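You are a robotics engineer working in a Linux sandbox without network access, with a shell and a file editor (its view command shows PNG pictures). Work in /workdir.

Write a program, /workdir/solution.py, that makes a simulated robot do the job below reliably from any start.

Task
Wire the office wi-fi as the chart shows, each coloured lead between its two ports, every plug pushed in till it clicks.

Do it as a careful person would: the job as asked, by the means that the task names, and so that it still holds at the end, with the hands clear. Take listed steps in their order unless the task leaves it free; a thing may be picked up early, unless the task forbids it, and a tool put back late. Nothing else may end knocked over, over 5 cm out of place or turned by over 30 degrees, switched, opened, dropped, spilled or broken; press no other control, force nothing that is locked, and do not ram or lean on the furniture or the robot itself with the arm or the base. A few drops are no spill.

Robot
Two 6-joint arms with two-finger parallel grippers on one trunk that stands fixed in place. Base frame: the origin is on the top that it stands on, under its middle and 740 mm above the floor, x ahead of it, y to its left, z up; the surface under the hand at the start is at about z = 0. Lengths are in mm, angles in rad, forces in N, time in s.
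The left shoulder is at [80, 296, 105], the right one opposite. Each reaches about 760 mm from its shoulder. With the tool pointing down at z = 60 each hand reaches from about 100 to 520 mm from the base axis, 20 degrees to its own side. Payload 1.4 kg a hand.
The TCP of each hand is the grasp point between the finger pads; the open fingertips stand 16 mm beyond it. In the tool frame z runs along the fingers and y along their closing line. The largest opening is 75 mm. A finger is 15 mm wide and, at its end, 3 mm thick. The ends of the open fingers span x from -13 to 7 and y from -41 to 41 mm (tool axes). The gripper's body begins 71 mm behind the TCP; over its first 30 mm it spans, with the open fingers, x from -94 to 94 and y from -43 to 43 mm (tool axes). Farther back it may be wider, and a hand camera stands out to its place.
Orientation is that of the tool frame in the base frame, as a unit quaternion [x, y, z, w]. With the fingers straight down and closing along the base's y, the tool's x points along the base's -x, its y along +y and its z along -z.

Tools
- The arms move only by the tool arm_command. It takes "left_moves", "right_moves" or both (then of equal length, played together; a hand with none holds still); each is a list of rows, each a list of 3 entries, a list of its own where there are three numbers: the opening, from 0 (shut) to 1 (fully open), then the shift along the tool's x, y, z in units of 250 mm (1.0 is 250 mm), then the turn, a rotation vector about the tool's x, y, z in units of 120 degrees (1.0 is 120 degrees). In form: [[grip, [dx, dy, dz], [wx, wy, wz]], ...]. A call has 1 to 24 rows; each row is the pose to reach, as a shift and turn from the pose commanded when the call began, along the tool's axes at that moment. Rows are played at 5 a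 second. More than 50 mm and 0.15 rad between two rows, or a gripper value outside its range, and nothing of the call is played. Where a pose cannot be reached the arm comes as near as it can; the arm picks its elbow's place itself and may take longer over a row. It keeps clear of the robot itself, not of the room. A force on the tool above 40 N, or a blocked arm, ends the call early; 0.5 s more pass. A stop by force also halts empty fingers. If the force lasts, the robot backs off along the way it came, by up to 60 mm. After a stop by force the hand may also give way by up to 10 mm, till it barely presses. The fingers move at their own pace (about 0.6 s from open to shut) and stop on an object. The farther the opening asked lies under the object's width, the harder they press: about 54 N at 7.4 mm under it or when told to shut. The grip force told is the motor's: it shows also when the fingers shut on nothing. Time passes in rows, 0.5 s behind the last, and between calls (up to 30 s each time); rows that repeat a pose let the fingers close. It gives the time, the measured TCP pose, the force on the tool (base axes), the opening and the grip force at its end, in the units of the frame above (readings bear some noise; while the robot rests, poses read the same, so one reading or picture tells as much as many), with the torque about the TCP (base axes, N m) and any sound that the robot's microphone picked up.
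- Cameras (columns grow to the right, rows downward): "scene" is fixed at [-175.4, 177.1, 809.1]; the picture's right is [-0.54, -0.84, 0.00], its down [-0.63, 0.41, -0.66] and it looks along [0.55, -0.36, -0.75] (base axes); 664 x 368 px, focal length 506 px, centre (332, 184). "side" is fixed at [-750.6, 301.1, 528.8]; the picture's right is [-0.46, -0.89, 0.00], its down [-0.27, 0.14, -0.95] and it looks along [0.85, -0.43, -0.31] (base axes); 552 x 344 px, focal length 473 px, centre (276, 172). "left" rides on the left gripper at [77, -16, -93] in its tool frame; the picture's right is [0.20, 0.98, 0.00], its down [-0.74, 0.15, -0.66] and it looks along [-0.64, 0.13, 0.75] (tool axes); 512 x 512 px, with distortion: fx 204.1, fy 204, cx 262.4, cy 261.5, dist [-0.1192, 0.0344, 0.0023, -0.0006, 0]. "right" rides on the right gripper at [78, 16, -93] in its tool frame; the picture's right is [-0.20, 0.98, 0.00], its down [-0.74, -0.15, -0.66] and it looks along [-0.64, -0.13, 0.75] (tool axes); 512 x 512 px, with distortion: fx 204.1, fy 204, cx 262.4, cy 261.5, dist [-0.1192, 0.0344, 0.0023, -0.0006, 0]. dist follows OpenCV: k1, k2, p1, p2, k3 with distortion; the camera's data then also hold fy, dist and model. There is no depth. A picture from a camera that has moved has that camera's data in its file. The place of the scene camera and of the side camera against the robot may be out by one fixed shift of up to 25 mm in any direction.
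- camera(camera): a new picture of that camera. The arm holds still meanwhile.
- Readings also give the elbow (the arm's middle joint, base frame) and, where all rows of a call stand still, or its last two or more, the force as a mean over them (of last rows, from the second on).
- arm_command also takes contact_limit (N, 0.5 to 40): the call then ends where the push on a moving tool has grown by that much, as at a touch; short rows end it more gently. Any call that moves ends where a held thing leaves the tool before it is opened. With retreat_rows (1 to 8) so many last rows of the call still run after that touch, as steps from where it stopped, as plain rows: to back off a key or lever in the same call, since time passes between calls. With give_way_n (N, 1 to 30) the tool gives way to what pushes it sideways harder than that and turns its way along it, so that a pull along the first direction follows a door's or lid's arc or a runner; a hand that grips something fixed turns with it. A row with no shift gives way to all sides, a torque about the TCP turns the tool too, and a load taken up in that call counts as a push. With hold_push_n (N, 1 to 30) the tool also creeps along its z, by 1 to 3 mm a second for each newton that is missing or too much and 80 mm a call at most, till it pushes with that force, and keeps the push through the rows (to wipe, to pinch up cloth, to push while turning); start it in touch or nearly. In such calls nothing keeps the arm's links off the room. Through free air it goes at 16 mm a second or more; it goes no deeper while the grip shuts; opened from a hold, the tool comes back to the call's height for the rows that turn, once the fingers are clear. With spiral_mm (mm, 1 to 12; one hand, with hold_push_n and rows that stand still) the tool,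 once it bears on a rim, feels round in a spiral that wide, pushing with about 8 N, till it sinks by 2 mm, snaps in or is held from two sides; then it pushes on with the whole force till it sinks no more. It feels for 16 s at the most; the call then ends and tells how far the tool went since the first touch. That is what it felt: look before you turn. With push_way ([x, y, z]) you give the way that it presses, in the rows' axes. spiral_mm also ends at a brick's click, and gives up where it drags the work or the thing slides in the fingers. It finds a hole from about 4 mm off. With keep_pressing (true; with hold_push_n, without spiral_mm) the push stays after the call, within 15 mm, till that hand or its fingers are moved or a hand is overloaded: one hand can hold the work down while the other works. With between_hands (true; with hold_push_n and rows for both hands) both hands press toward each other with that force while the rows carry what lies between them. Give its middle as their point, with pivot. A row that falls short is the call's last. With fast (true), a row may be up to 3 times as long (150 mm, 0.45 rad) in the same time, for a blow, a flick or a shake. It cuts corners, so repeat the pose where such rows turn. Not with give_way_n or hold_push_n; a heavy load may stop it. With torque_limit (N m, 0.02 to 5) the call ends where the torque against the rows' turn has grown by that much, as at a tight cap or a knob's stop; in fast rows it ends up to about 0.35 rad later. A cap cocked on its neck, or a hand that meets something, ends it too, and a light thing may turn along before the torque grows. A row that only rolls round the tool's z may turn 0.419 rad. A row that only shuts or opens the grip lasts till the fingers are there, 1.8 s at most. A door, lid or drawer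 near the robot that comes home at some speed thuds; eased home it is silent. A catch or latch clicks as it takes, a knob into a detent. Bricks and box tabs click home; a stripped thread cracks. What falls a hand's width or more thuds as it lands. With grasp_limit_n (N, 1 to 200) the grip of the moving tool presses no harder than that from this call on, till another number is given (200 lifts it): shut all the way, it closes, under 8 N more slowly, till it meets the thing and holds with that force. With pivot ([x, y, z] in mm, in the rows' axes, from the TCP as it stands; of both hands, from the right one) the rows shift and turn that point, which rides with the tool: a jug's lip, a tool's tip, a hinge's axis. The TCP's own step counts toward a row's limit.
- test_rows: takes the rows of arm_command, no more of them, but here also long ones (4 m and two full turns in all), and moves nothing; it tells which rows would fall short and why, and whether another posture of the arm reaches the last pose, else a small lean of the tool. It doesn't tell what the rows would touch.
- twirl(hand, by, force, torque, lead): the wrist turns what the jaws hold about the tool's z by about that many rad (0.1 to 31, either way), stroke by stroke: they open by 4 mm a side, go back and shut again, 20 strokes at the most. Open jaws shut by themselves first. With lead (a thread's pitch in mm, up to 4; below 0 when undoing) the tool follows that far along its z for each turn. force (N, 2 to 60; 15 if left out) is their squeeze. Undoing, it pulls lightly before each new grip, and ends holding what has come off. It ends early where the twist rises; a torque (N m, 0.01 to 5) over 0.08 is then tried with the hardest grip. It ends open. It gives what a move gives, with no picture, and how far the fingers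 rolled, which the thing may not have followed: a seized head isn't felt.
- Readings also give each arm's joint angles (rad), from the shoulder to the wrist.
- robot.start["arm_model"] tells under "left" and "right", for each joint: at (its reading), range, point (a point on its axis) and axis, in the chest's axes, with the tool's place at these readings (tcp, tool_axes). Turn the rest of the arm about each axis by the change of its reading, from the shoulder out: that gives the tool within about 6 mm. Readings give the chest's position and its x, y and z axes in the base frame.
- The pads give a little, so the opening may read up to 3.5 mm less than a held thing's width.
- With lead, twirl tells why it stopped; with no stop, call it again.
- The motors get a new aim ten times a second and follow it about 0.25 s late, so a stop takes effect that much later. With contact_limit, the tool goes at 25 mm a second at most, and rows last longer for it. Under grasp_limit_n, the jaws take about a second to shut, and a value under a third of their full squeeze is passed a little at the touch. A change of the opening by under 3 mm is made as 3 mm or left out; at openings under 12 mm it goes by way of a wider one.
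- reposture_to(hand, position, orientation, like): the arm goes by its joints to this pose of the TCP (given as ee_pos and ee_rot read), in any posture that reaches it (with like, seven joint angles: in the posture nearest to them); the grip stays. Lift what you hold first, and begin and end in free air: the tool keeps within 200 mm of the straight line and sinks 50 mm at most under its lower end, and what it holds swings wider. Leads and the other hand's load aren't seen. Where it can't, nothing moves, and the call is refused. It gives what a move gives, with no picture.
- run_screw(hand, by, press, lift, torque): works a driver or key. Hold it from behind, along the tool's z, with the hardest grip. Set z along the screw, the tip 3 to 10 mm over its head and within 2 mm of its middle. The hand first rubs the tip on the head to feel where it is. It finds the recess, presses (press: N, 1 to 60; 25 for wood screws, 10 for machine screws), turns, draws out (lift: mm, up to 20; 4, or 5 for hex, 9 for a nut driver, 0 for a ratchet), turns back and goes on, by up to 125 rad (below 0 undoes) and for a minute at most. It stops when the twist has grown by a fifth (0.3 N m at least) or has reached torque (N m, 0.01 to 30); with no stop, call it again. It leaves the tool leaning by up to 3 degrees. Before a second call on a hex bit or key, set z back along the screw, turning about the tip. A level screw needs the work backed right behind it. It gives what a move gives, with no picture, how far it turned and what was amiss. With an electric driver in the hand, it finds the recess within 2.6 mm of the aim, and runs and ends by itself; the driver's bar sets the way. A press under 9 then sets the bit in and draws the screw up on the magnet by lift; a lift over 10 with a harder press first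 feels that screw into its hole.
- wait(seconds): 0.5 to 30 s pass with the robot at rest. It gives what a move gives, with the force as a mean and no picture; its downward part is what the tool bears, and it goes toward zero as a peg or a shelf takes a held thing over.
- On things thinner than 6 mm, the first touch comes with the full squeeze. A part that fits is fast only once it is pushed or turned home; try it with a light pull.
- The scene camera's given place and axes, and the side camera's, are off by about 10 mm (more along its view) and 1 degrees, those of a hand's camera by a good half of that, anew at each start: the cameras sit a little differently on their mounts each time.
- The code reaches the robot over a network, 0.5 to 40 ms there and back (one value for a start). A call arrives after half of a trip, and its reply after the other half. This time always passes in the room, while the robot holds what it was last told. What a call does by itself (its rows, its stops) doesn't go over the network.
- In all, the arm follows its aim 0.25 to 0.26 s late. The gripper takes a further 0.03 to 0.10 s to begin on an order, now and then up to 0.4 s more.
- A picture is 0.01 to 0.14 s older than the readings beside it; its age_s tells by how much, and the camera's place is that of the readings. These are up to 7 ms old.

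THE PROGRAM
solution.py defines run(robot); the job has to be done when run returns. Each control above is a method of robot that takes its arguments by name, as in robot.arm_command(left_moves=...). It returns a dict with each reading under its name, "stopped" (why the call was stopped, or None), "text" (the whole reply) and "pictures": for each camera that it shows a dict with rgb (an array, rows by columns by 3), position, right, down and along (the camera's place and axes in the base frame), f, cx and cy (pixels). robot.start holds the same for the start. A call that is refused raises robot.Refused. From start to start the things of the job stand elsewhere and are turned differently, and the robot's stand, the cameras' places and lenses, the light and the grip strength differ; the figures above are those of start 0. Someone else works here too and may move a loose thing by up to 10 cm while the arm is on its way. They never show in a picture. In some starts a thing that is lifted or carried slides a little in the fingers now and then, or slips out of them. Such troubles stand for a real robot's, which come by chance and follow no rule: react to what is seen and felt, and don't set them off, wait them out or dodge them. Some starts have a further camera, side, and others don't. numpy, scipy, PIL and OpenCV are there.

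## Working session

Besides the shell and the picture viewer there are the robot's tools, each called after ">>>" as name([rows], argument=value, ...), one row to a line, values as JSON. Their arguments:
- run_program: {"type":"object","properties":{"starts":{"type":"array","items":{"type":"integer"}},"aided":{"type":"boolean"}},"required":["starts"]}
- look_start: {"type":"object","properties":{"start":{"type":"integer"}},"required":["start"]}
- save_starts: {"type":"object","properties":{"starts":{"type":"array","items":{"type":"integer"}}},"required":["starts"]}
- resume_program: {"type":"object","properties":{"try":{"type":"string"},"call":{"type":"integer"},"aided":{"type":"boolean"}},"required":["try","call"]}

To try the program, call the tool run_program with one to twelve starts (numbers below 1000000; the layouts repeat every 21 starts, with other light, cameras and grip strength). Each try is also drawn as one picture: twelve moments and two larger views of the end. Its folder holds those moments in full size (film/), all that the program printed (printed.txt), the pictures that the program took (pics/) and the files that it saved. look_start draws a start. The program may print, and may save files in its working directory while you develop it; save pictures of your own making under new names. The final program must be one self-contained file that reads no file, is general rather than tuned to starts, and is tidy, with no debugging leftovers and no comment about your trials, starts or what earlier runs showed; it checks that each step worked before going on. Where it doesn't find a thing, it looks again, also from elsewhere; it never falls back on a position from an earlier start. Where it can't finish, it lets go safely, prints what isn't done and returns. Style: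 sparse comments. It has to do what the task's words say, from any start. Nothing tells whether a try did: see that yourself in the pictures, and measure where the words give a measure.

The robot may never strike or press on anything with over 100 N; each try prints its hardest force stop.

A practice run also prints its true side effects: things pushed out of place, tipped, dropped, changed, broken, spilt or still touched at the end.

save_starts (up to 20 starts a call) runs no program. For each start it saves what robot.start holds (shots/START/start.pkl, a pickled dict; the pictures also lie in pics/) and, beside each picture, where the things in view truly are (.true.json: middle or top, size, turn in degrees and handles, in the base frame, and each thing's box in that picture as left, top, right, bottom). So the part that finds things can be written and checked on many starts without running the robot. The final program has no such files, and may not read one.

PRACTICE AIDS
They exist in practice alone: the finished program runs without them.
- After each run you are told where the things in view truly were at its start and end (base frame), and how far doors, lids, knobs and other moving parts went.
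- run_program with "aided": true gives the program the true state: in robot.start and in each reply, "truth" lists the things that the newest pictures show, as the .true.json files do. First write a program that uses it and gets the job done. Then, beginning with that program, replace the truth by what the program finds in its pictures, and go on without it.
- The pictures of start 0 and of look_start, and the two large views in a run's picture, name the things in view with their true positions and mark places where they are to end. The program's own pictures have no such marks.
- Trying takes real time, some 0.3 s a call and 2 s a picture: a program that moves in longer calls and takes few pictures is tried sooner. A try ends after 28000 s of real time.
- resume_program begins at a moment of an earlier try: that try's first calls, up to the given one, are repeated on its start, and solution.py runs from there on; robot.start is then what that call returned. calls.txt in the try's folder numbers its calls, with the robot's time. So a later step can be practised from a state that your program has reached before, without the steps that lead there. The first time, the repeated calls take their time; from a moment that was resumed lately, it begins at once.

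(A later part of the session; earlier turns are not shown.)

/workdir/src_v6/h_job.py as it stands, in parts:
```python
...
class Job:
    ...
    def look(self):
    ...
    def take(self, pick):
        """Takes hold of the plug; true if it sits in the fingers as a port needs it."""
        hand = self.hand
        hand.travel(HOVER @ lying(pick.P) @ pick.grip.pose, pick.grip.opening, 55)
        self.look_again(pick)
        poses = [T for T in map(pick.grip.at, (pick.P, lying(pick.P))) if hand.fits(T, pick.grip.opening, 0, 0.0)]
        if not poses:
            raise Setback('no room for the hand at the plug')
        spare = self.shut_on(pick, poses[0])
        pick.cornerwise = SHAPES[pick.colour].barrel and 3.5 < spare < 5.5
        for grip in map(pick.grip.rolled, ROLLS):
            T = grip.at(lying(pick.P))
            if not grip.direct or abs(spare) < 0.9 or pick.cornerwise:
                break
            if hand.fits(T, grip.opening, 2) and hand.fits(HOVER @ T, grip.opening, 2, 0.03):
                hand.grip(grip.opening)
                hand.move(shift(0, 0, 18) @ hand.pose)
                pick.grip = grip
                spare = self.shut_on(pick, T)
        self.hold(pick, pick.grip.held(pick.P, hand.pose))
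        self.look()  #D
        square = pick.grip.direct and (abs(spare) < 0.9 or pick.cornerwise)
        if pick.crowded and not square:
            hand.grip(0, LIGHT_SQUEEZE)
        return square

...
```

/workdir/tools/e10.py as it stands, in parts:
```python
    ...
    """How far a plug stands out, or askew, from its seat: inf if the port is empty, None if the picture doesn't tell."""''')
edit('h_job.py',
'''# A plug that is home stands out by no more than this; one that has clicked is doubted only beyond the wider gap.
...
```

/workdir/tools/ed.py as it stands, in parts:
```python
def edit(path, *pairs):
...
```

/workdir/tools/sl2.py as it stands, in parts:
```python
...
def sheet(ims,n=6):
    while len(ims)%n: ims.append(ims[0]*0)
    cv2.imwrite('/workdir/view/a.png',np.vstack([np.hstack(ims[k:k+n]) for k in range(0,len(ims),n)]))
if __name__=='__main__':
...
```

>>> run_program(starts=[112,113,114,115,116,117,118,119,120,121,122,123])

```text
start 112: the program ran to its end; ended at 401 s after 262 calls; force stops 0; side effects: none; picture: runs/027_start112/film.png
truly, at the start (base frame, mm): red lead middle [141.0, -60.0, 3.0]; red plug middle [144.0, -197.0, 6.0], turned -171.0 degrees; red plug middle [182.0, -191.0, 6.0], turned -171.0 degrees; yellow lead middle [162.0, -152.0, 7.0]; yellow plug middle [273.0, -189.0, 6.0], turned -100.0 degrees; yellow plug middle [280.0, -152.0, 6.0], turned -100.0 degrees; blue lead middle [457.0, -365.0, 3.0]; blue plug middle [391.0, -265.0, 6.0], turned 24.0 degrees; blue plug middle [426.0, -250.0, 6.0], turned 24.0 degrees; green lead middle [335.0, -432.0, 3.0]; green plug middle [257.0, -317.0, 6.0], turned 26.0 degrees; green plug middle [291.0, -301.0, 6.0], turned 26.0 degrees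; wiring chart middle [541.0, 17.0, 163.0], turned -45.0 degrees
truly, at the end (base frame, mm): red lead middle [138.0, -81.0, 31.0]; red plug middle [300.0, -87.0, 39.0], turned -124.0 degrees; red plug middle [132.0, 81.0, 39.0], turned -45.0 degrees; yellow lead middle [196.0, -136.0, 25.0]; yellow plug middle [338.0, -124.0, 38.0], turned -48.0 degrees; yellow plug middle [218.0, -2.0, 38.0], turned -45.0 degrees; blue lead middle [363.0, -300.0, 21.0]; blue plug middle [378.0, -162.0, 39.0], turned -45.0 degrees; blue plug middle [500.0, -284.0, 38.0], turned -45.0 degrees; green lead middle [419.0, -374.0, 20.0]; green plug middle [416.0, -200.0, 38.0], turned -45.0 degrees; green plug middle [592.0, -377.0, 38.0], turned -45.0 degrees; wiring chart middle [541.0, 17.0, 163.0], turned -45.0 degrees
All four leads are plugged in.

start 113: the program ran to its end; ended at 369 s after 232 calls; force stops 0; side effects: none; picture: runs/027_start113/film.png
truly, at the start (base frame, mm): red lead middle [186.0, -113.0, 3.0]; red plug middle [220.0, -246.0, 6.0], turned -157.0 degrees; red plug middle [255.0, -232.0, 6.0], turned -157.0 degrees; yellow lead middle [151.0, -148.0, 5.0]; yellow plug middle [266.0, -167.0, 7.0], turned -89.0 degrees; yellow plug middle [272.0, -129.0, 6.0], turned -90.0 degrees; blue lead middle [491.0, -323.0, 3.0]; blue plug middle [400.0, -247.0, 6.0], turned 41.0 degrees; blue plug middle [428.0, -222.0, 6.0], turned 41.0 degrees; green lead middle [443.0, -364.0, 3.0]; green plug middle [333.0, -279.0, 6.0], turned 45.0 degrees; green plug middle [360.0, -252.0, 6.0], turned 45.0 degrees; wiring chart middle [541.0, 17.0, 163.0], turned -45.0 degrees
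truly, at the end (base frame, mm): red lead middle [139.0, -81.0, 28.0]; red plug middle [300.0, -88.0, 39.0], turned -148.0 degrees; red plug middle [131.0, 82.0, 38.0], turned -44.0 degrees; yellow lead middle [196.0, -133.0, 22.0]; yellow plug middle [339.0, -124.0, 38.0], turned -48.0 degrees; yellow plug middle [218.0, -2.0, 38.0], turned -45.0 degrees; blue lead middle [370.0, -281.0, 28.0]; blue plug middle [499.0, -284.0, 38.0], turned -48.0 degrees; blue plug middle [378.0, -163.0, 38.0], turned -44.0 degrees; green lead middle [419.0, -374.0, 19.0]; green plug middle [416.0, -201.0, 38.0], turned -45.0 degrees; green plug middle [592.0, -377.0, 38.0], turned -45.0 degrees; wiring chart middle [541.0, 17.0, 163.0], turned -45.0 degrees
All four leads are plugged in.

start 114: the program ran to its end; ended at 415 s after 264 calls; force stops 0; side effects: none; picture: runs/027_start114/film.png
truly, at the start (base frame, mm): red lead middle [148.0, -80.0, 4.0]; red plug middle [177.0, -216.0, 6.0], turned -163.0 degrees; red plug middle [228.0, -193.0, 6.0], turned -150.0 degrees; yellow lead middle [160.0, -46.0, 4.0]; yellow plug middle [222.0, -141.0, 7.0], turned -133.0 degrees; yellow plug middle [254.0, -126.0, 6.0], turned -136.0 degrees; blue lead middle [496.0, -327.0, 3.0]; blue plug middle [406.0, -249.0, 6.0], turned 40.0 degrees; blue plug middle [435.0, -225.0, 6.0], turned 40.0 degrees; green lead middle [375.0, -352.0, 3.0]; green plug middle [285.0, -246.0, 6.0], turned 32.0 degrees; green plug middle [317.0, -226.0, 6.0], turned 32.0 degrees; wiring chart middle [560.0, -5.0, 163.0], turned -46.0 degrees
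truly, at the end (base frame, mm): red lead middle [146.0, -67.0, 34.0]; red plug middle [300.0, -88.0, 39.0], turned -45.0 degrees; red plug middle [131.0, 81.0, 38.0], turned -43.0 degrees; yellow lead middle [193.0, -84.0, 37.0]; yellow plug middle [339.0, -124.0, 38.0], turned -48.0 degrees; yellow plug middle [217.0, -2.0, 38.0], turned -45.0 degrees; blue lead middle [374.0, -290.0, 25.0]; blue plug middle [500.0, -284.0, 38.0], turned -45.0 degrees; blue plug middle [378.0, -162.0, 38.0], turned -45.0 degrees; green lead middle [416.0, -371.0, 18.0]; green plug middle [416.0, -200.0, 38.0], turned -45.0 degrees; green plug middle [592.0, -376.0, 38.0], turned -45.0 degrees; wiring chart middle [560.0, -5.0, 163.0], turned -46.0 degrees
Setback: the plug did not go home.
All four leads are plugged in.

start 115: the program ran to its end; ended at 396 s after 219 calls; force stops 0; side effects: none; picture: runs/027_start115/film.png
truly, at the start (base frame, mm): red lead middle [132.0, -131.0, 3.0]; red plug middle [220.0, -236.0, 6.0], turned -132.0 degrees; red plug middle [246.0, -208.0, 6.0], turned -132.0 degrees; yellow lead middle [164.0, -8.0, 3.0]; yellow plug middle [248.0, -93.0, 6.0], turned -126.0 degrees; yellow plug middle [270.0, -62.0, 6.0], turned -126.0 degrees; blue lead middle [492.0, -382.0, 3.0]; blue plug middle [408.0, -298.0, 6.0], turned 36.0 degrees; blue plug middle [438.0, -276.0, 6.0], turned 36.0 degrees; green lead middle [396.0, -473.0, 3.0]; green plug middle [322.0, -355.0, 6.0], turned 24.0 degrees; green plug middle [356.0, -340.0, 6.0], turned 24.0 degrees; wiring chart middle [537.0, 19.0, 163.0], turned -45.0 degrees
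truly, at the end (base frame, mm): red lead middle [130.0, -88.0, 19.0]; red plug middle [300.0, -88.0, 38.0], turned -45.0 degrees; red plug middle [131.0, 82.0, 38.0], turned -44.0 degrees; yellow lead middle [210.0, -130.0, 21.0]; yellow plug middle [218.0, -2.0, 38.0], turned -45.0 degrees; yellow plug middle [339.0, -124.0, 38.0], turned -47.0 degrees; blue lead middle [357.0, -294.0, 22.0]; blue plug middle [378.0, -162.0, 38.0], turned -45.0 degrees; blue plug middle [499.0, -284.0, 38.0], turned -48.0 degrees; green lead middle [419.0, -374.0, 19.0]; green plug middle [416.0, -201.0, 38.0], turned -45.0 degrees; green plug middle [592.0, -377.0, 38.0], turned -45.0 degrees; wiring chart middle [537.0, 19.0, 163.0], turned -45.0 degrees
All four leads are plugged in.

start 116: the program ran to its end; ended at 385 s after 251 calls; force stops 0; side effects: none; picture: runs/027_start116/film.png
truly, at the start (base frame, mm): red lead middle [117.0, -38.0, 3.0]; red plug middle [150.0, -172.0, 6.0], turned -158.0 degrees; red plug middle [185.0, -158.0, 6.0], turned -158.0 degrees; yellow lead middle [253.0, -100.0, 3.0]; yellow plug middle [269.0, -218.0, 6.0], turned -163.0 degrees; yellow plug middle [306.0, -207.0, 6.0], turned -163.0 degrees; blue lead middle [513.0, -391.0, 3.0]; blue plug middle [428.0, -308.0, 6.0], turned 37.0 degrees; blue plug middle [458.0, -285.0, 6.0], turned 37.0 degrees; green lead middle [351.0, -479.0, 3.0]; green plug middle [286.0, -357.0, 6.0], turned 20.0 degrees; green plug middle [322.0, -344.0, 6.0], turned 20.0 degrees; wiring chart middle [549.0, 0.0, 163.0], turned -41.0 degrees
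truly, at the end (base frame, mm): red lead middle [139.0, -85.0, 23.0]; red plug middle [300.0, -88.0, 38.0], turned -45.0 degrees; red plug middle [132.0, 81.0, 38.0], turned -42.0 degrees; yellow lead middle [211.0, -132.0, 21.0]; yellow plug middle [218.0, -3.0, 38.0], turned -42.0 degrees; yellow plug middle [339.0, -124.0, 38.0], turned -46.0 degrees; blue lead middle [363.0, -300.0, 20.0]; blue plug middle [378.0, -162.0, 38.0], turned -45.0 degrees; blue plug middle [500.0, -284.0, 38.0], turned -45.0 degrees; green lead middle [419.0, -374.0, 19.0]; green plug middle [416.0, -201.0, 37.0], turned -45.0 degrees; green plug middle [592.0, -377.0, 38.0], turned -45.0 degrees; wiring chart middle [549.0, 0.0, 163.0], turned -41.0 degrees
Setback: the fingers met something on their way down.
All four leads are plugged in.

start 117: the program ran to its end; ended at 1367 s after 718 calls; force stops 1, the hardest at 40 N; side effects: none; picture: runs/027_start117/film.png
truly, at the start (base frame, mm): red lead middle [160.0, -14.0, 3.0]; red plug middle [197.0, -147.0, 6.0], turned -157.0 degrees; red plug middle [232.0, -132.0, 6.0], turned -157.0 degrees; yellow lead middle [270.0, -20.0, 3.0]; yellow plug middle [312.0, -119.0, 6.0], turned -168.0 degrees; yellow plug middle [349.0, -111.0, 6.0], turned -168.0 degrees; blue lead middle [462.0, -289.0, 3.0]; blue plug middle [403.0, -186.0, 6.0], turned 20.0 degrees; blue plug middle [438.0, -173.0, 6.0], turned 19.0 degrees; green lead middle [439.0, -379.0, 3.0]; green plug middle [312.0, -325.0, 6.0], turned 60.0 degrees; green plug middle [331.0, -292.0, 6.0], turned 57.0 degrees; wiring chart middle [575.0, 50.0, 163.0], turned -45.0 degrees
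truly, at the end (base frame, mm): red lead middle [164.0, -51.0, 25.0]; red plug middle [335.0, -52.0, 39.0], turned -45.0 degrees; red plug middle [167.0, 117.0, 38.0], turned -42.0 degrees; yellow lead middle [264.0, -82.0, 31.0]; yellow plug middle [253.0, 33.0, 38.0], turned -45.0 degrees; yellow plug middle [373.0, -89.0, 38.0], turned -50.0 degrees; blue lead middle [408.0, -255.0, 21.0]; blue plug middle [536.0, -249.0, 38.0], turned -45.0 degrees; blue plug middle [413.0, -127.0, 38.0], turned -45.0 degrees; green lead middle [454.0, -339.0, 19.0]; green plug middle [451.0, -165.0, 37.0], turned -45.0 degrees; green plug middle [627.0, -341.0, 38.0], turned -45.0 degrees; wiring chart middle [575.0, 50.0, 163.0], turned -45.0 degrees
Setback: the plug did not go home.
Setback: the cord is not where it was seen.
Setback: the plug did not go home.
Setback: the plug did not go home.
Setback: the plug did not go home.
Setback: the plug is not where it was seen.
Setback: the plug did not go home.
All four leads are plugged in.

start 118: the program ran to its end; ended at 390 s after 258 calls; force stops 0; side effects: none; picture: runs/027_start118/film.png
truly, at the start (base frame, mm): red lead middle [135.0, -150.0, 3.0]; red plug middle [211.0, -265.0, 6.0], turned -139.0 degrees; red plug middle [239.0, -240.0, 6.0], turned -139.0 degrees; yellow lead middle [156.0, 27.0, 3.0]; yellow plug middle [223.0, -66.0, 6.0], turned -146.0 degrees; yellow plug middle [254.0, -45.0, 6.0], turned -146.0 degrees; blue lead middle [354.0, -313.0, 3.0]; blue plug middle [275.0, -224.0, 6.0], turned 33.0 degrees; blue plug middle [307.0, -204.0, 6.0], turned 33.0 degrees; green lead middle [393.0, -456.0, 3.0]; green plug middle [294.0, -358.0, 6.0], turned 38.0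 degrees; green plug middle [324.0, -335.0, 6.0], turned 38.0 degrees; wiring chart middle [541.0, 17.0, 163.0], turned -45.0 degrees
truly, at the end (base frame, mm): red lead middle [130.0, -88.0, 20.0]; red plug middle [300.0, -88.0, 38.0], turned -45.0 degrees; red plug middle [131.0, 82.0, 38.0], turned -44.0 degrees; yellow lead middle [212.0, -132.0, 22.0]; yellow plug middle [217.0, -2.0, 38.0], turned -45.0 degrees; yellow plug middle [339.0, -124.0, 38.0], turned -45.0 degrees; blue lead middle [363.0, -300.0, 19.0]; blue plug middle [378.0, -162.0, 38.0], turned -45.0 degrees; blue plug middle [500.0, -285.0, 38.0], turned -45.0 degrees; green lead middle [419.0, -374.0, 19.0]; green plug middle [416.0, -200.0, 38.0], turned -45.0 degrees; green plug middle [592.0, -376.0, 38.0], turned -45.0 degrees; wiring chart middle [541.0, 17.0, 163.0], turned -45.0 degrees
Setback: the fingers shut on nothing.
All four leads are plugged in.

start 119: the program ran to its end; ended at 355 s after 225 calls; force stops 0; side effects: none; picture: runs/027_start119/film.png
truly, at the start (base frame, mm): red lead middle [158.0, -179.0, 3.0]; red plug middle [237.0, -292.0, 6.0], turned -137.0 degrees; red plug middle [265.0, -266.0, 6.0], turned -137.0 degrees; yellow lead middle [216.0, -98.0, 3.0]; yellow plug middle [281.0, -199.0, 6.0], turned -138.0 degrees; yellow plug middle [309.0, -174.0, 6.0], turned -138.0 degrees; blue lead middle [440.0, -371.0, 3.0]; blue plug middle [398.0, -256.0, 6.0], turned 10.0 degrees; blue plug middle [437.0, -256.0, 6.0], turned 15.0 degrees; green lead middle [465.0, -461.0, 4.0]; green plug middle [348.0, -383.0, 6.0], turned 49.0 degrees; green plug middle [377.0, -356.0, 6.0], turned 49.0 degrees; wiring chart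 middle [537.0, 12.0, 163.0], turned -45.0 degrees
truly, at the end (base frame, mm): red lead middle [129.0, -88.0, 21.0]; red plug middle [300.0, -88.0, 38.0], turned -45.0 degrees; red plug middle [131.0, 82.0, 39.0], turned -46.0 degrees; yellow lead middle [201.0, -140.0, 20.0]; yellow plug middle [339.0, -124.0, 38.0], turned -45.0 degrees; yellow plug middle [217.0, -2.0, 38.0], turned -45.0 degrees; blue lead middle [362.0, -300.0, 20.0]; blue plug middle [378.0, -162.0, 38.0], turned -45.0 degrees; blue plug middle [500.0, -285.0, 38.0], turned -45.0 degrees; green lead middle [419.0, -374.0, 19.0]; green plug middle [416.0, -200.0, 38.0], turned -45.0 degrees; green plug middle [592.0, -376.0, 38.0], turned -45.0 degrees; wiring chart middle [537.0, 12.0, 163.0], turned -45.0 degrees
All four leads are plugged in.

start 120: the program ran to its end; ended at 359 s after 229 calls; force stops 0; side effects: none; picture: runs/027_start120/film.png
truly, at the start (base frame, mm): red lead middle [155.0, -149.0, 3.0]; red plug middle [198.0, -279.0, 6.0], turned -154.0 degrees; red plug middle [232.0, -263.0, 6.0], turned -154.0 degrees; yellow lead middle [229.0, -112.0, 3.0]; yellow plug middle [281.0, -220.0, 6.0], turned -145.0 degrees; yellow plug middle [312.0, -198.0, 6.0], turned -145.0 degrees; blue lead middle [473.0, -312.0, 3.0]; blue plug middle [392.0, -225.0, 6.0], turned 34.0 degrees; blue plug middle [423.0, -204.0, 6.0], turned 35.0 degrees; green lead middle [406.0, -428.0, 3.0]; green plug middle [316.0, -323.0, 6.0], turned 33.0 degrees; green plug middle [348.0, -302.0, 6.0], turned 33.0 degrees; wiring chart middle [469.0, 72.0, 163.0], turned -46.0 degrees
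truly, at the end (base frame, mm): red lead middle [130.0, -88.0, 20.0]; red plug middle [300.0, -88.0, 39.0], turned -45.0 degrees; red plug middle [131.0, 82.0, 38.0], turned -44.0 degrees; yellow lead middle [201.0, -140.0, 20.0]; yellow plug middle [339.0, -124.0, 38.0], turned -46.0 degrees; yellow plug middle [217.0, -2.0, 38.0], turned -45.0 degrees; blue lead middle [373.0, -291.0, 21.0]; blue plug middle [500.0, -284.0, 38.0], turned -45.0 degrees; blue plug middle [378.0, -162.0, 38.0], turned -44.0 degrees; green lead middle [420.0, -375.0, 20.0]; green plug middle [416.0, -200.0, 38.0], turned -45.0 degrees; green plug middle [592.0, -377.0, 38.0], turned -43.0 degrees; wiring chart middle [469.0, 72.0, 163.0], turned -46.0 degrees
All four leads are plugged in.

start 121: the program ran to its end; ended at 355 s after 208 calls; force stops 0; side effects: none; picture: runs/027_start121/film.png
truly, at the start (base frame, mm): red lead middle [123.0, -21.0, 3.0]; red plug middle [146.0, -156.0, 6.0], turned -162.0 degrees; red plug middle [182.0, -145.0, 6.0], turned -162.0 degrees; yellow lead middle [230.0, -94.0, 3.0]; yellow plug middle [293.0, -195.0, 6.0], turned -139.0 degrees; yellow plug middle [322.0, -170.0, 6.0], turned -139.0 degrees; blue lead middle [486.0, -377.0, 3.0]; blue plug middle [394.0, -301.0, 6.0], turned 41.0 degrees; blue plug middle [423.0, -276.0, 6.0], turned 41.0 degrees; green lead middle [292.0, -383.0, 3.0]; green plug middle [243.0, -254.0, 6.0], turned 13.0 degrees; green plug middle [280.0, -245.0, 6.0], turned 13.0 degrees; wiring chart middle [578.0, -31.0, 163.0], turned -42.0 degrees
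truly, at the end (base frame, mm): red lead middle [137.0, -82.0, 27.0]; red plug middle [300.0, -88.0, 38.0], turned 60.0 degrees; red plug middle [132.0, 81.0, 38.0], turned -43.0 degrees; yellow lead middle [200.0, -139.0, 20.0]; yellow plug middle [339.0, -124.0, 38.0], turned -45.0 degrees; yellow plug middle [217.0, -2.0, 38.0], turned -45.0 degrees; blue lead middle [362.0, -300.0, 20.0]; blue plug middle [378.0, -162.0, 38.0], turned -45.0 degrees; blue plug middle [500.0, -284.0, 38.0], turned -45.0 degrees; green lead middle [419.0, -374.0, 19.0]; green plug middle [416.0, -200.0, 38.0], turned -45.0 degrees; green plug middle [592.0, -376.0, 38.0], turned -45.0 degrees; wiring chart middle [578.0, -31.0, 163.0], turned -42.0 degrees
All four leads are plugged in.

start 122: the program ran to its end; ended at 885 s after 641 calls; force stops 0; side effects: none; picture: runs/027_start122/film.png
truly, at the start (base frame, mm): red lead middle [24.0, -141.0, 3.0]; red plug middle [151.0, -195.0, 6.0], turned -105.0 degrees; red plug middle [160.0, -158.0, 6.0], turned -105.0 degrees; yellow lead middle [182.0, -111.0, 3.0]; yellow plug middle [291.0, -161.0, 6.0], turned -106.0 degrees; yellow plug middle [301.0, -125.0, 6.0], turned -106.0 degrees; blue lead middle [509.0, -327.0, 3.0]; blue plug middle [404.0, -279.0, 6.0], turned 65.0 degrees; blue plug middle [420.0, -245.0, 6.0], turned 65.0 degrees; green lead middle [344.0, -307.0, 3.0]; green plug middle [209.0, -289.0, 6.0], turned 80.0 degrees; green plug middle [215.0, -252.0, 6.0], turned 80.0 degrees; wiring chart middle [541.0, 17.0, 163.0], turned -45.0 degrees
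truly, at the end (base frame, mm): red lead middle [130.0, -88.0, 20.0]; red plug middle [300.0, -88.0, 39.0], turned -45.0 degrees; red plug middle [131.0, 82.0, 38.0], turned -45.0 degrees; yellow lead middle [201.0, -139.0, 20.0]; yellow plug middle [340.0, -124.0, 38.0], turned -46.0 degrees; yellow plug middle [218.0, -2.0, 38.0], turned -45.0 degrees; blue lead middle [416.0, -253.0, 22.0]; blue plug middle [500.0, -285.0, 38.0], turned -45.0 degrees; blue plug middle [378.0, -163.0, 38.0], turned -45.0 degrees; green lead middle [449.0, -339.0, 18.0]; green plug middle [416.0, -201.0, 38.0], turned -45.0 degrees; green plug middle [592.0, -376.0, 38.0], turned -45.0 degrees; wiring chart middle [541.0, 17.0, 163.0], turned -45.0 degrees
All four leads are plugged in.

start 123: the program ran to its end; ended at 397 s after 254 calls; force stops 0; side effects: none; picture: runs/027_start123/film.png
truly, at the start (base frame, mm): red lead middle [120.0, -150.0, 3.0]; red plug middle [209.0, -255.0, 6.0], turned -132.0 degrees; red plug middle [234.0, -227.0, 6.0], turned -132.0 degrees; yellow lead middle [159.0, -2.0, 3.0]; yellow plug middle [204.0, -112.0, 6.0], turned -151.0 degrees; yellow plug middle [237.0, -93.0, 6.0], turned -151.0 degrees; blue lead middle [439.0, -324.0, 4.0]; blue plug middle [353.0, -244.0, 6.0], turned 37.0 degrees; blue plug middle [381.0, -217.0, 6.0], turned 37.0 degrees; green lead middle [497.0, -433.0, 3.0]; green plug middle [372.0, -367.0, 6.0], turned 55.0 degrees; green plug middle [398.0, -340.0, 7.0], turned 57.0 degrees; wiring chart middle [560.0, 5.0, 163.0], turned -45.0 degrees
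truly, at the end (base frame, mm): red lead middle [130.0, -88.0, 20.0]; red plug middle [300.0, -88.0, 39.0], turned -45.0 degrees; red plug middle [131.0, 82.0, 38.0], turned -45.0 degrees; yellow lead middle [203.0, -142.0, 20.0]; yellow plug middle [339.0, -124.0, 38.0], turned -45.0 degrees; yellow plug middle [217.0, -2.0, 38.0], turned -45.0 degrees; blue lead middle [382.0, -300.0, 25.0]; blue plug middle [378.0, -162.0, 38.0], turned -44.0 degrees; blue plug middle [500.0, -284.0, 38.0], turned -45.0 degrees; green lead middle [455.0, -359.0, 23.0]; green plug middle [416.0, -200.0, 37.0], turned 135.0 degrees; green plug middle [592.0, -376.0, 38.0], turned -45.0 degrees; wiring chart middle [560.0, 5.0, 163.0], turned -45.0 degrees
All four leads are plugged in.
```

```bash
cd /workdir/runs/027_start123; ls; ls pics | wc -l; wc calls.txt; sed -n '1,6p' calls.txt | cut -c1-220; grep -n -i "click\|snap\|pop" calls.txt | cut -c1-200; ls pics | tail -40 | grep png | tr '\n' ' '
```

```text
calls.txt
film
film.png
pics
printed.txt
solution.py
124
 254 1016 5602 calls.txt
1 1.4 s arm_command
2 2.2 s reposture_to
3 3.9 s arm_command
4 3.9 s camera
5 5.5 s arm_command
6 5.5 s camera
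207_right.png 209_right.png 211_right.png 213_right.png 215_right.png 217_right.png 232_right.png 234_right.png 238_right.png 252_right.png 254_right.png 256_right.png 263_right.png 275_right.png 278_right.png 281_right.png 283_right.png 285_right.png 287_right.png 289_right.png 
```

View /workdir/runs/027_start123/film.png

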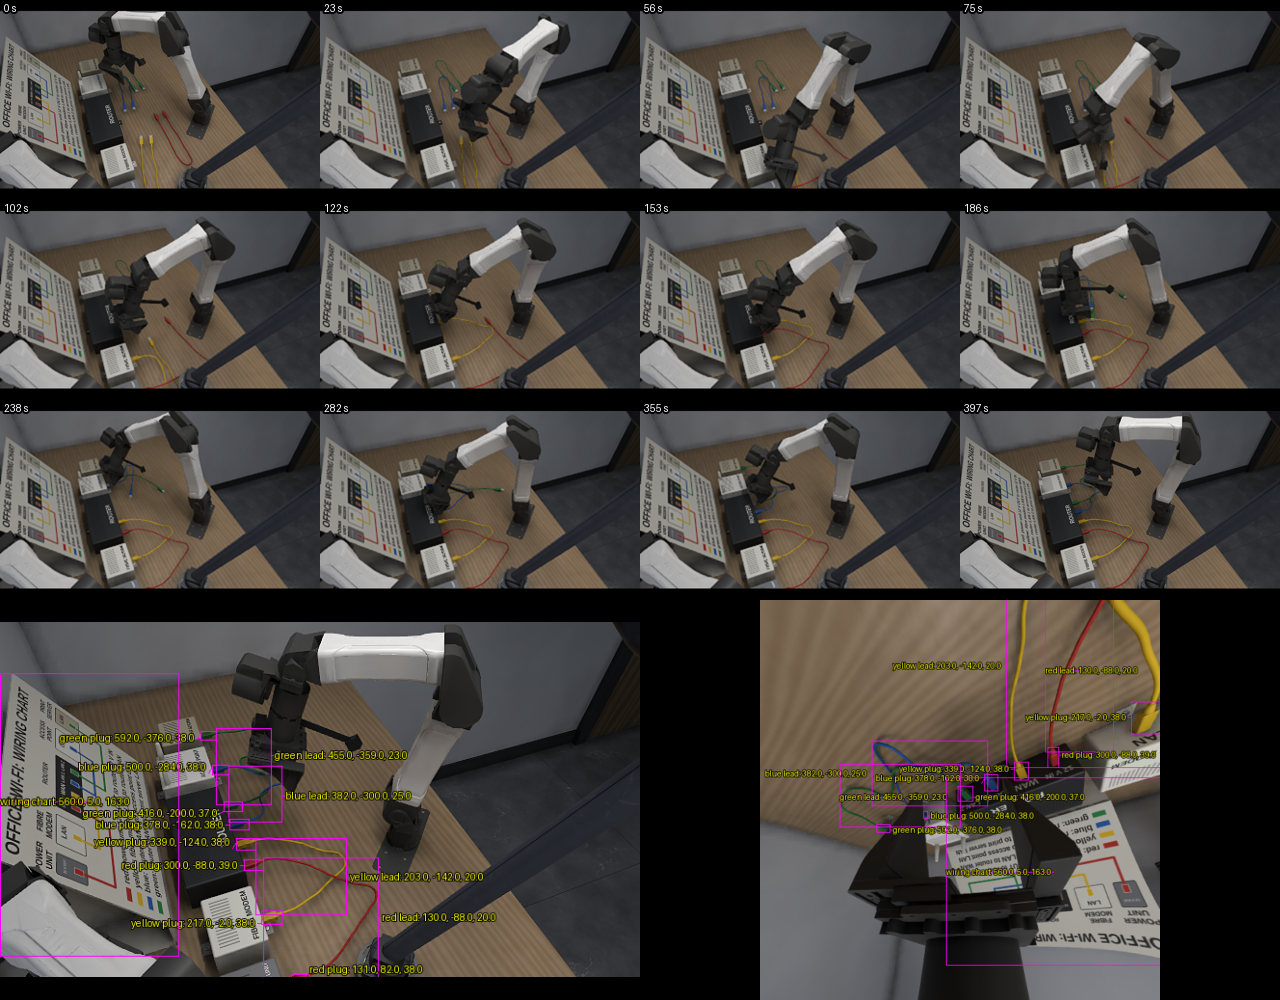

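```bash
cd /workdir/runs/027_start123; tail -45 calls.txt | tr '\n' ';' | sed 's/ s arm_command/A/g; s/ s camera/CAM/g; s/ s reposture_to/R/g; s/ s test_rows/T/g'; cat > /workdir/tools/pv.py <<'E'
import sys,cv2,numpy as np
d='/workdir/runs/'+sys.argv[1]+'/pics/'; ims=[]
for i in sys.argv[2].split(','):
    im=cv2.imread(d+'%03d_right.png'%int(i)).astype(np.float32); im=np.clip(im*150/np.percentile(im,75),0,255).astype(np.uint8)
    if len(sys.argv)>3:
        y0,y1,x0,x1,k=map(float,sys.argv[3].split(',')); im=cv2.resize(im[int(y0):int(y1),int(x0):int(x1)],None,fx=k,fy=k,interpolation=cv2.INTER_CUBIC)
    cv2.putText(im,str(i),(5,18),0,0.6,(255,255,255),2); ims.append(im)
n=min(len(ims),max(1,1560//ims[0].shape[1]))
while len(ims)%n: ims.append(ims[0]*0)
cv2.imwrite('/workdir/view/a.png',np.vstack([np.hstack(ims[k:k+n]) for k in range(0,len(ims),n)]))
E
python /workdir/tools/pv.py 027_start123 232,234,238,252,254,256,263,285 80,380,80,440,1.08
```

```text
210 326.9T;211 329.9A;212 330.8A;213 331.6A;214 332.7A;215 333.8A;216 334.6R;217 339.4A;218 339.4CAM;219 341.1A;220 341.1CAM;221 344.9A;222 344.9CAM;223 346.7A;224 347.4A;225 348.6A;226 351.8A;227 355.1A;228 355.2CAM;229 360.8A;230 363.9A;231 367.1A;232 367.9R;233 372.2A;234 373.4A;235 374.5A;236 375.3R;237 375.4T;238 379.5A;239 379.5CAM;240 379.7T;241 382.1A;242 382.1CAM;243 382.6T;244 383.9A;245 383.9CAM;246 385.4A;247 385.4CAM;248 388.2A;249 388.2CAM;250 391.2A;251 391.2CAM;252 393.6A;253 393.6CAM;254 396.6A;
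```

View /workdir/view/a.png

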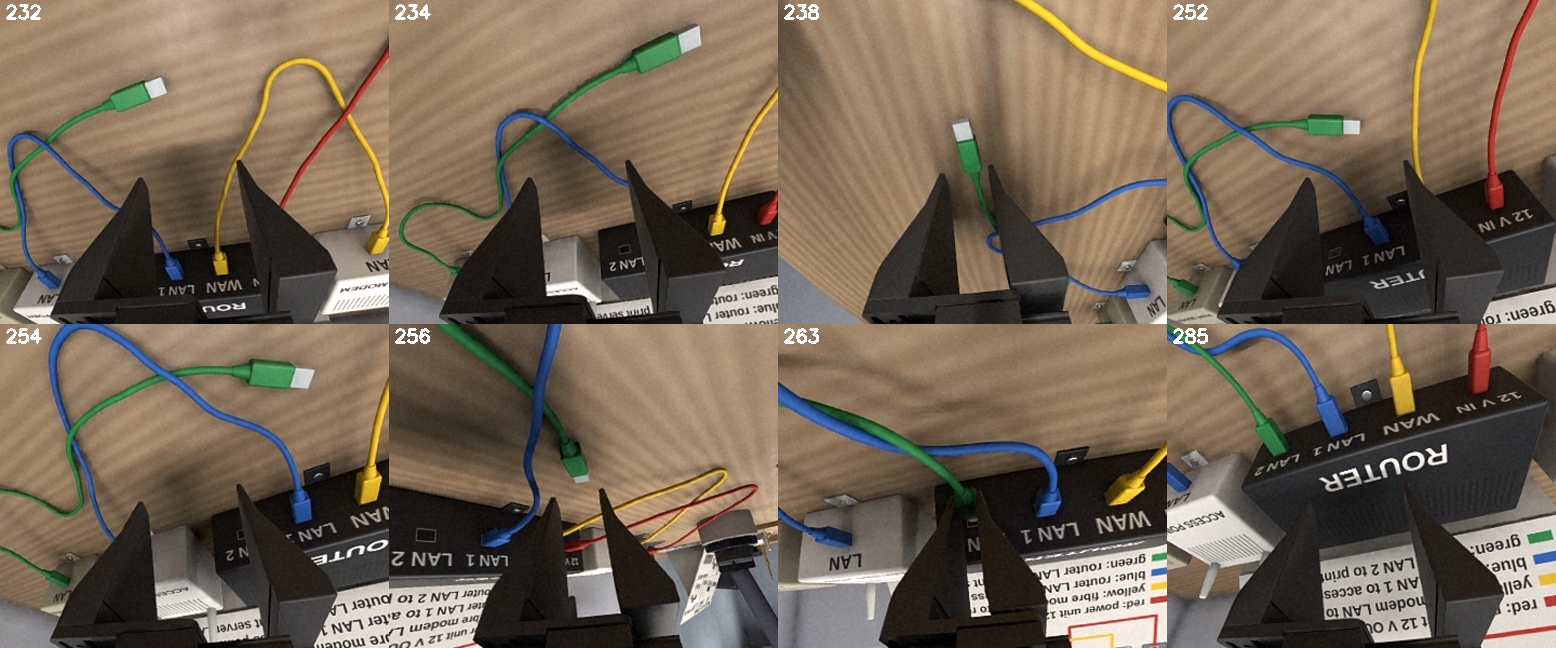

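```bash
cd /workdir; cp solution.py final_v1.py; cd tools; python - <<'E'
from ed import edit
edit('h_job.py',"        self.look()  #D\n","")
E
grep -n "look()" ../src/h_job.py; ./build.sh z_dev.py
```

```text
162:                return self.look()
218:        grip, view = pick.grip, self.look()
317:        pick, view = self.held, self.look()
360:        self.look()
494:            view = self.look()
built 2066
```

>>> run_program(starts=[117,122,123])

```text
start 117: the program ran to its end; ended at 443 s after 278 calls; force stops 0; side effects: none; picture: runs/028_start117/film.png
truly, at the start (base frame, mm): red lead middle [160.0, -14.0, 3.0]; red plug middle [197.0, -147.0, 6.0], turned -157.0 degrees; red plug middle [232.0, -132.0, 6.0], turned -157.0 degrees; yellow lead middle [270.0, -20.0, 3.0]; yellow plug middle [312.0, -119.0, 6.0], turned -168.0 degrees; yellow plug middle [349.0, -111.0, 6.0], turned -168.0 degrees; blue lead middle [462.0, -289.0, 3.0]; blue plug middle [403.0, -186.0, 6.0], turned 20.0 degrees; blue plug middle [438.0, -173.0, 6.0], turned 19.0 degrees; green lead middle [439.0, -379.0, 3.0]; green plug middle [312.0, -325.0, 6.0], turned 60.0 degrees; green plug middle [331.0, -292.0, 6.0], turned 57.0 degrees; wiring chart middle [575.0, 50.0, 163.0], turned -45.0 degrees
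truly, at the end (base frame, mm): red lead middle [164.0, -51.0, 24.0]; red plug middle [335.0, -52.0, 39.0], turned -45.0 degrees; red plug middle [166.0, 117.0, 38.0], turned -45.0 degrees; yellow lead middle [247.0, -112.0, 21.0]; yellow plug middle [375.0, -89.0, 38.0], turned -45.0 degrees; yellow plug middle [253.0, 33.0, 38.0], turned -45.0 degrees; blue lead middle [410.0, -255.0, 25.0]; blue plug middle [536.0, -249.0, 38.0], turned -45.0 degrees; blue plug middle [413.0, -127.0, 38.0], turned -44.0 degrees; green lead middle [452.0, -336.0, 17.0]; green plug middle [451.0, -165.0, 38.0], turned -45.0 degrees; green plug middle [627.0, -341.0, 37.0], turned -45.0 degrees; wiring chart middle [575.0, 50.0, 163.0], turned -45.0 degrees
All four leads are plugged in.

start 122: the program ran to its end; ended at 480 s after 331 calls; force stops 0; side effects: none; picture: runs/028_start122/film.png
truly, at the start (base frame, mm): red lead middle [24.0, -141.0, 3.0]; red plug middle [151.0, -195.0, 6.0], turned -105.0 degrees; red plug middle [160.0, -158.0, 6.0], turned -105.0 degrees; yellow lead middle [182.0, -111.0, 3.0]; yellow plug middle [291.0, -161.0, 6.0], turned -106.0 degrees; yellow plug middle [301.0, -125.0, 6.0], turned -106.0 degrees; blue lead middle [509.0, -327.0, 3.0]; blue plug middle [404.0, -279.0, 6.0], turned 65.0 degrees; blue plug middle [420.0, -245.0, 6.0], turned 65.0 degrees; green lead middle [344.0, -307.0, 3.0]; green plug middle [209.0, -289.0, 6.0], turned 80.0 degrees; green plug middle [215.0, -252.0, 6.0], turned 80.0 degrees; wiring chart middle [541.0, 17.0, 163.0], turned -45.0 degrees
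truly, at the end (base frame, mm): red lead middle [130.0, -88.0, 18.0]; red plug middle [300.0, -88.0, 38.0], turned -45.0 degrees; red plug middle [131.0, 82.0, 38.0], turned -44.0 degrees; yellow lead middle [201.0, -139.0, 18.0]; yellow plug middle [339.0, -124.0, 38.0], turned -45.0 degrees; yellow plug middle [218.0, -2.0, 38.0], turned -45.0 degrees; blue lead middle [400.0, -230.0, 20.0]; blue plug middle [378.0, -162.0, 38.0], turned -46.0 degrees; blue plug middle [500.0, -284.0, 38.0], turned -46.0 degrees; green lead middle [449.0, -339.0, 17.0]; green plug middle [416.0, -200.0, 38.0], turned -45.0 degrees; green plug middle [592.0, -377.0, 38.0], turned -45.0 degrees; wiring chart middle [541.0, 17.0, 163.0], turned -45.0 degrees
All four leads are plugged in.

start 123: the program ran to its end; ended at 409 s after 254 calls; force stops 0; side effects: none; picture: runs/028_start123/film.png
truly, at the start (base frame, mm): red lead middle [120.0, -150.0, 3.0]; red plug middle [209.0, -255.0, 6.0], turned -132.0 degrees; red plug middle [234.0, -227.0, 6.0], turned -132.0 degrees; yellow lead middle [159.0, -2.0, 3.0]; yellow plug middle [204.0, -112.0, 6.0], turned -151.0 degrees; yellow plug middle [237.0, -93.0, 6.0], turned -151.0 degrees; blue lead middle [439.0, -324.0, 4.0]; blue plug middle [353.0, -244.0, 6.0], turned 37.0 degrees; blue plug middle [381.0, -217.0, 6.0], turned 37.0 degrees; green lead middle [497.0, -433.0, 3.0]; green plug middle [372.0, -367.0, 6.0], turned 55.0 degrees; green plug middle [398.0, -340.0, 7.0], turned 57.0 degrees; wiring chart middle [560.0, 5.0, 163.0], turned -45.0 degrees
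truly, at the end (base frame, mm): red lead middle [130.0, -88.0, 20.0]; red plug middle [300.0, -88.0, 38.0], turned -45.0 degrees; red plug middle [131.0, 82.0, 38.0], turned -44.0 degrees; yellow lead middle [203.0, -141.0, 20.0]; yellow plug middle [339.0, -124.0, 38.0], turned -45.0 degrees; yellow plug middle [217.0, -2.0, 38.0], turned -45.0 degrees; blue lead middle [392.0, -315.0, 25.0]; blue plug middle [378.0, -162.0, 38.0], turned -45.0 degrees; blue plug middle [500.0, -285.0, 38.0], turned -45.0 degrees; green lead middle [424.0, -361.0, 25.0]; green plug middle [416.0, -200.0, 38.0], turned -45.0 degrees; green plug middle [592.0, -376.0, 38.0], turned -45.0 degrees; wiring chart middle [560.0, 5.0, 163.0], turned -45.0 degrees
All four leads are plugged in.
```

```bash
cd /workdir; cp solution.py dev_v6.py; cat > solution.py <<'E'
def run(robot):
    print({k: v for k, v in robot.start.items() if k in ('heard', 'stopped', 'clock', 'right_width', 'right_force', 'right_ee_pos')})
    print([l[:200] for l in robot.start.get('text','').split('\n') if not l.startswith(('left_', 'right_', 'chest'))])
E
cd tools; python sm.py '028_*'
```

```text
028_start117 443s | R0 OK | Y9 lay | Y12 OK | Y16 OK | R20 x lay | R24 lay | R27 OK | G31 lay | G34 OK | B38 OK | B42 t2 OK | G48 lay | G51 p p OK
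028_start122 480s | R0 t1 OK | Y9 OK | Y13 t1 OK | R17 lay | R20 OK | G24 lay | G27 OK | B31 lay | B34 lay | B38 lay | B41 OK | B45 OK | G50 lay | G59 OK OFF
028_start123 409s | R0 OK | Y9 OK | Y13 OK | R17 OK | G21 lay | G24 p p p p p p held? [print server LAN 3 True] OK | B31 t1 OK | B35 OK | G39 lay | G46 OK
```

>>> resume_program(try="027_start123", call=233)

```text
start 123: the program ran to its end; ended at 372 s after 0 calls; force stops 0; side effects: wifi green a is still touched; picture: runs/029_start123/film.png
truly, at the start (base frame, mm): red lead middle [120.0, -150.0, 3.0]; red plug middle [209.0, -255.0, 6.0], turned -132.0 degrees; red plug middle [234.0, -227.0, 6.0], turned -132.0 degrees; yellow lead middle [159.0, -2.0, 3.0]; yellow plug middle [204.0, -112.0, 6.0], turned -151.0 degrees; yellow plug middle [237.0, -93.0, 6.0], turned -151.0 degrees; blue lead middle [439.0, -324.0, 4.0]; blue plug middle [353.0, -244.0, 6.0], turned 37.0 degrees; blue plug middle [381.0, -217.0, 6.0], turned 37.0 degrees; green lead middle [497.0, -433.0, 3.0]; green plug middle [372.0, -367.0, 6.0], turned 55.0 degrees; green plug middle [398.0, -340.0, 7.0], turned 57.0 degrees; wiring chart middle [560.0, 5.0, 163.0], turned -45.0 degrees
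truly, at the end (base frame, mm): red lead middle [130.0, -88.0, 20.0]; red plug middle [300.0, -88.0, 39.0], turned -45.0 degrees; red plug middle [131.0, 82.0, 38.0], turned -45.0 degrees; yellow lead middle [203.0, -142.0, 20.0]; yellow plug middle [339.0, -124.0, 38.0], turned -45.0 degrees; yellow plug middle [217.0, -2.0, 38.0], turned -45.0 degrees; blue lead middle [382.0, -300.0, 24.0]; blue plug middle [378.0, -162.0, 38.0], turned -44.0 degrees; blue plug middle [500.0, -284.0, 38.0], turned -45.0 degrees; green lead middle [455.0, -359.0, 22.0]; green plug middle [416.0, -200.0, 37.0], turned 135.0 degrees; green plug middle [592.0, -376.0, 38.0], turned -45.0 degrees; wiring chart middle [560.0, 5.0, 163.0], turned -45.0 degrees
{'stopped': None, 'clock': 372.2, 'right_ee_pos': [409.3, -209.3, 48.4], 'right_force': [-2.5, 0.2, -1.6], 'right_width': 12.9, 'heard': 'snap'}
['clock: 372.2', "right joints allow a turn about the tool's z of: [2.793, -1.396]", 'heard: snap', 'stops so far: 4']
```

```bash
cd /workdir; cp dev_v6.py solution.py; cd runs/027_start117; cat printed.txt | head -3; python - <<'E'
import re
L=[l.split() for l in open('calls.txt')]
t0=0;out=[]
for l in L:
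    t=float(l[1]);k=l[3][0].upper() if l[3]!='camera' else 'c'
    if k=='T': continue
    out.append(('c' if k=='c' else 'R' if k=='R' else '%.0f'%(t-t0))+('[%s]'%l[0] if k=='c' and int(l[0])%1==0 and False else ''));t0=t
print(' '.join(out))
E
ls pics | grep right.png | sed 's/_right.png//' | tr '\n' ' '
```

```text
Setback: the plug did not go home.
Setback: the cord is not where it was seen.
Setback: the plug did not go home.
2 R 2 c 2 c 2 c 2 c 1 c 15 c 2 c 5 c 2 1 1 6 1 3 c 6 3 5 4 1 1 R 3 c 2 c 5 c 2 1 1 3 1 1 1 1 R 2 c 2 c 4 c 2 1 1 4 3 c 6 1 3 3 5 1 3 c 6 3 3 5 1 3 5 1 2 R 3 5 1 2 R 3 c 6 1 3 6 2 R 1 4 1 1 1 R 4 c 2 c 5 c 2 1 4 3 c 6 3 5 2 R 3 R 3 R 1 1 R 2 c 3 c 3 c 5 c 1 1 R 1 c 3 c 2 c 4 c 2 c 2 c 2 1 1 1 1 3 1 1 R 2 c 1 c 1 c 2 c 2 c 3 c 2 1 1 2 1 1 1 1 1 R 2 c 2 c 2 c 2 1 1 2 3 c 6 4 1 1 R 2 c 2 c 3 c 4 c 2 1 1 3 3 c 4 5 1 2 R 3 R 3 5 1 2 R 3 R 3 c 6 1 3 R 3 R 3 R 1 1 R 2 c 2 c 2 c 3 c 2 1 1 3 1 1 1 1 R 4 c 2 c 4 c 2 1 1 2 R 1 1 1 1 R 4 c 2 c 4 c 2 1 1 2 1 1 1 1 1 R 4 c 2 c 3 c 2 1 1 1 4 3 c 4 5 1 3 5 1 3 c 6 1 3 5 1 3 5 1 3 5 1 3 R 3 c 6 1 3 R 3 5 1 3 R 3 R 2 3 4 R 1 1 1 1 R 4 c 2 c 2 c 2 c 2 c 4 c 2 1 1 2 4 3 3 c 6 1 3 5 1 3 c 3 5 1 3 5 1 3 5 1 3 5 1 3 c 6 1 3 5 1 3 5 1 3 5 1 1 3 R 1 1 1 1 R 3 c 1 c 1 c 3 c 2 1 1 3 3 c 6 1 3 5 1 3 c 6 1 3 3 6 1 3 6 1 3 5 1 3 c 6 1 3 5 1 3 5 1 3 6 1 1 4 R 1 1 1 1 R 3 c 2 R 1 c 4 c 1 1 R 3 R 1 c 2 c 4 c 2 1 1 3 3 c 6 1 3 3 6 1 3 c 6 1 3 5 1 3 5 1 3 6 1 3 c 6 1 3 5 1 3 5 1 3 6 1 3 R 1 2 1 1 1 1 1 R 3 c 2 c 4 c 2 1 1 3 1 1 1 1 R 5 c 2 c 4 c 2 1 1 4 3 c 5 3 3 1 1 R 2 c 2 c 5 c 2 1 1 3 3 c 5 3 3 5 3 c 5 3 5 3 5 3 5 3 c 6 3 5 3 1 1 R 2 c 2 c 2 c 5 c 2 1 1 3 3 c 6 3 6 4 1 1 R 2 c 2 c 4 c 2 1 1 1 2 1 1 1 1 R 4 c 2 c 4 c 2 1 1 3 3 c 6 2 R 3 R 3 R 1 1 R 4 c 2 c 2 c 2 c 1 c 2 c 2 c 2 c 5 c 5 c 4 c 2 R 1 c 3 c 2 1 1 2 3 3 c 6 1 3 6 1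 2 R 1 1 R 3 c 3 c 2 c 1 c 3 c 2 c 2 c 3 c 2 c 3
000 004 007 009 011 014 017 019 022 031 044 046 049 062 064 067 074 085 106 123 125 127 133 149 151 153 160 165 167 169 172 174 176 189 191 193 195 197 200 213 215 217 224 232 234 236 238 245 262 276 278 280 284 295 297 300 312 314 316 329 331 333 341 349 366 389 391 393 395 397 400 408 416 431 453 455 457 459 465 473 488 510 514 516 523 525 527 533 542 556 580 582 584 595 597 599 605 614 616 618 624 630 640 649 651 653 655 662 671 673 675 687 689 691 697 710 712 714 716 718 720 722 724 726 728 730 734 736 743 757 760 763 765 767 769 771 773 775 
```

```bash
cd /workdir; python tools/pv.py 027_start117 19,22,44,49,62,64,67,74,123,125,127,133,149,153,160,167,213,217,224,236,245,276,284,295,329,341,389,400,408,453,465,510,533,580,595,605 0,400,56,456,0.43
```

```text
(no output)
```

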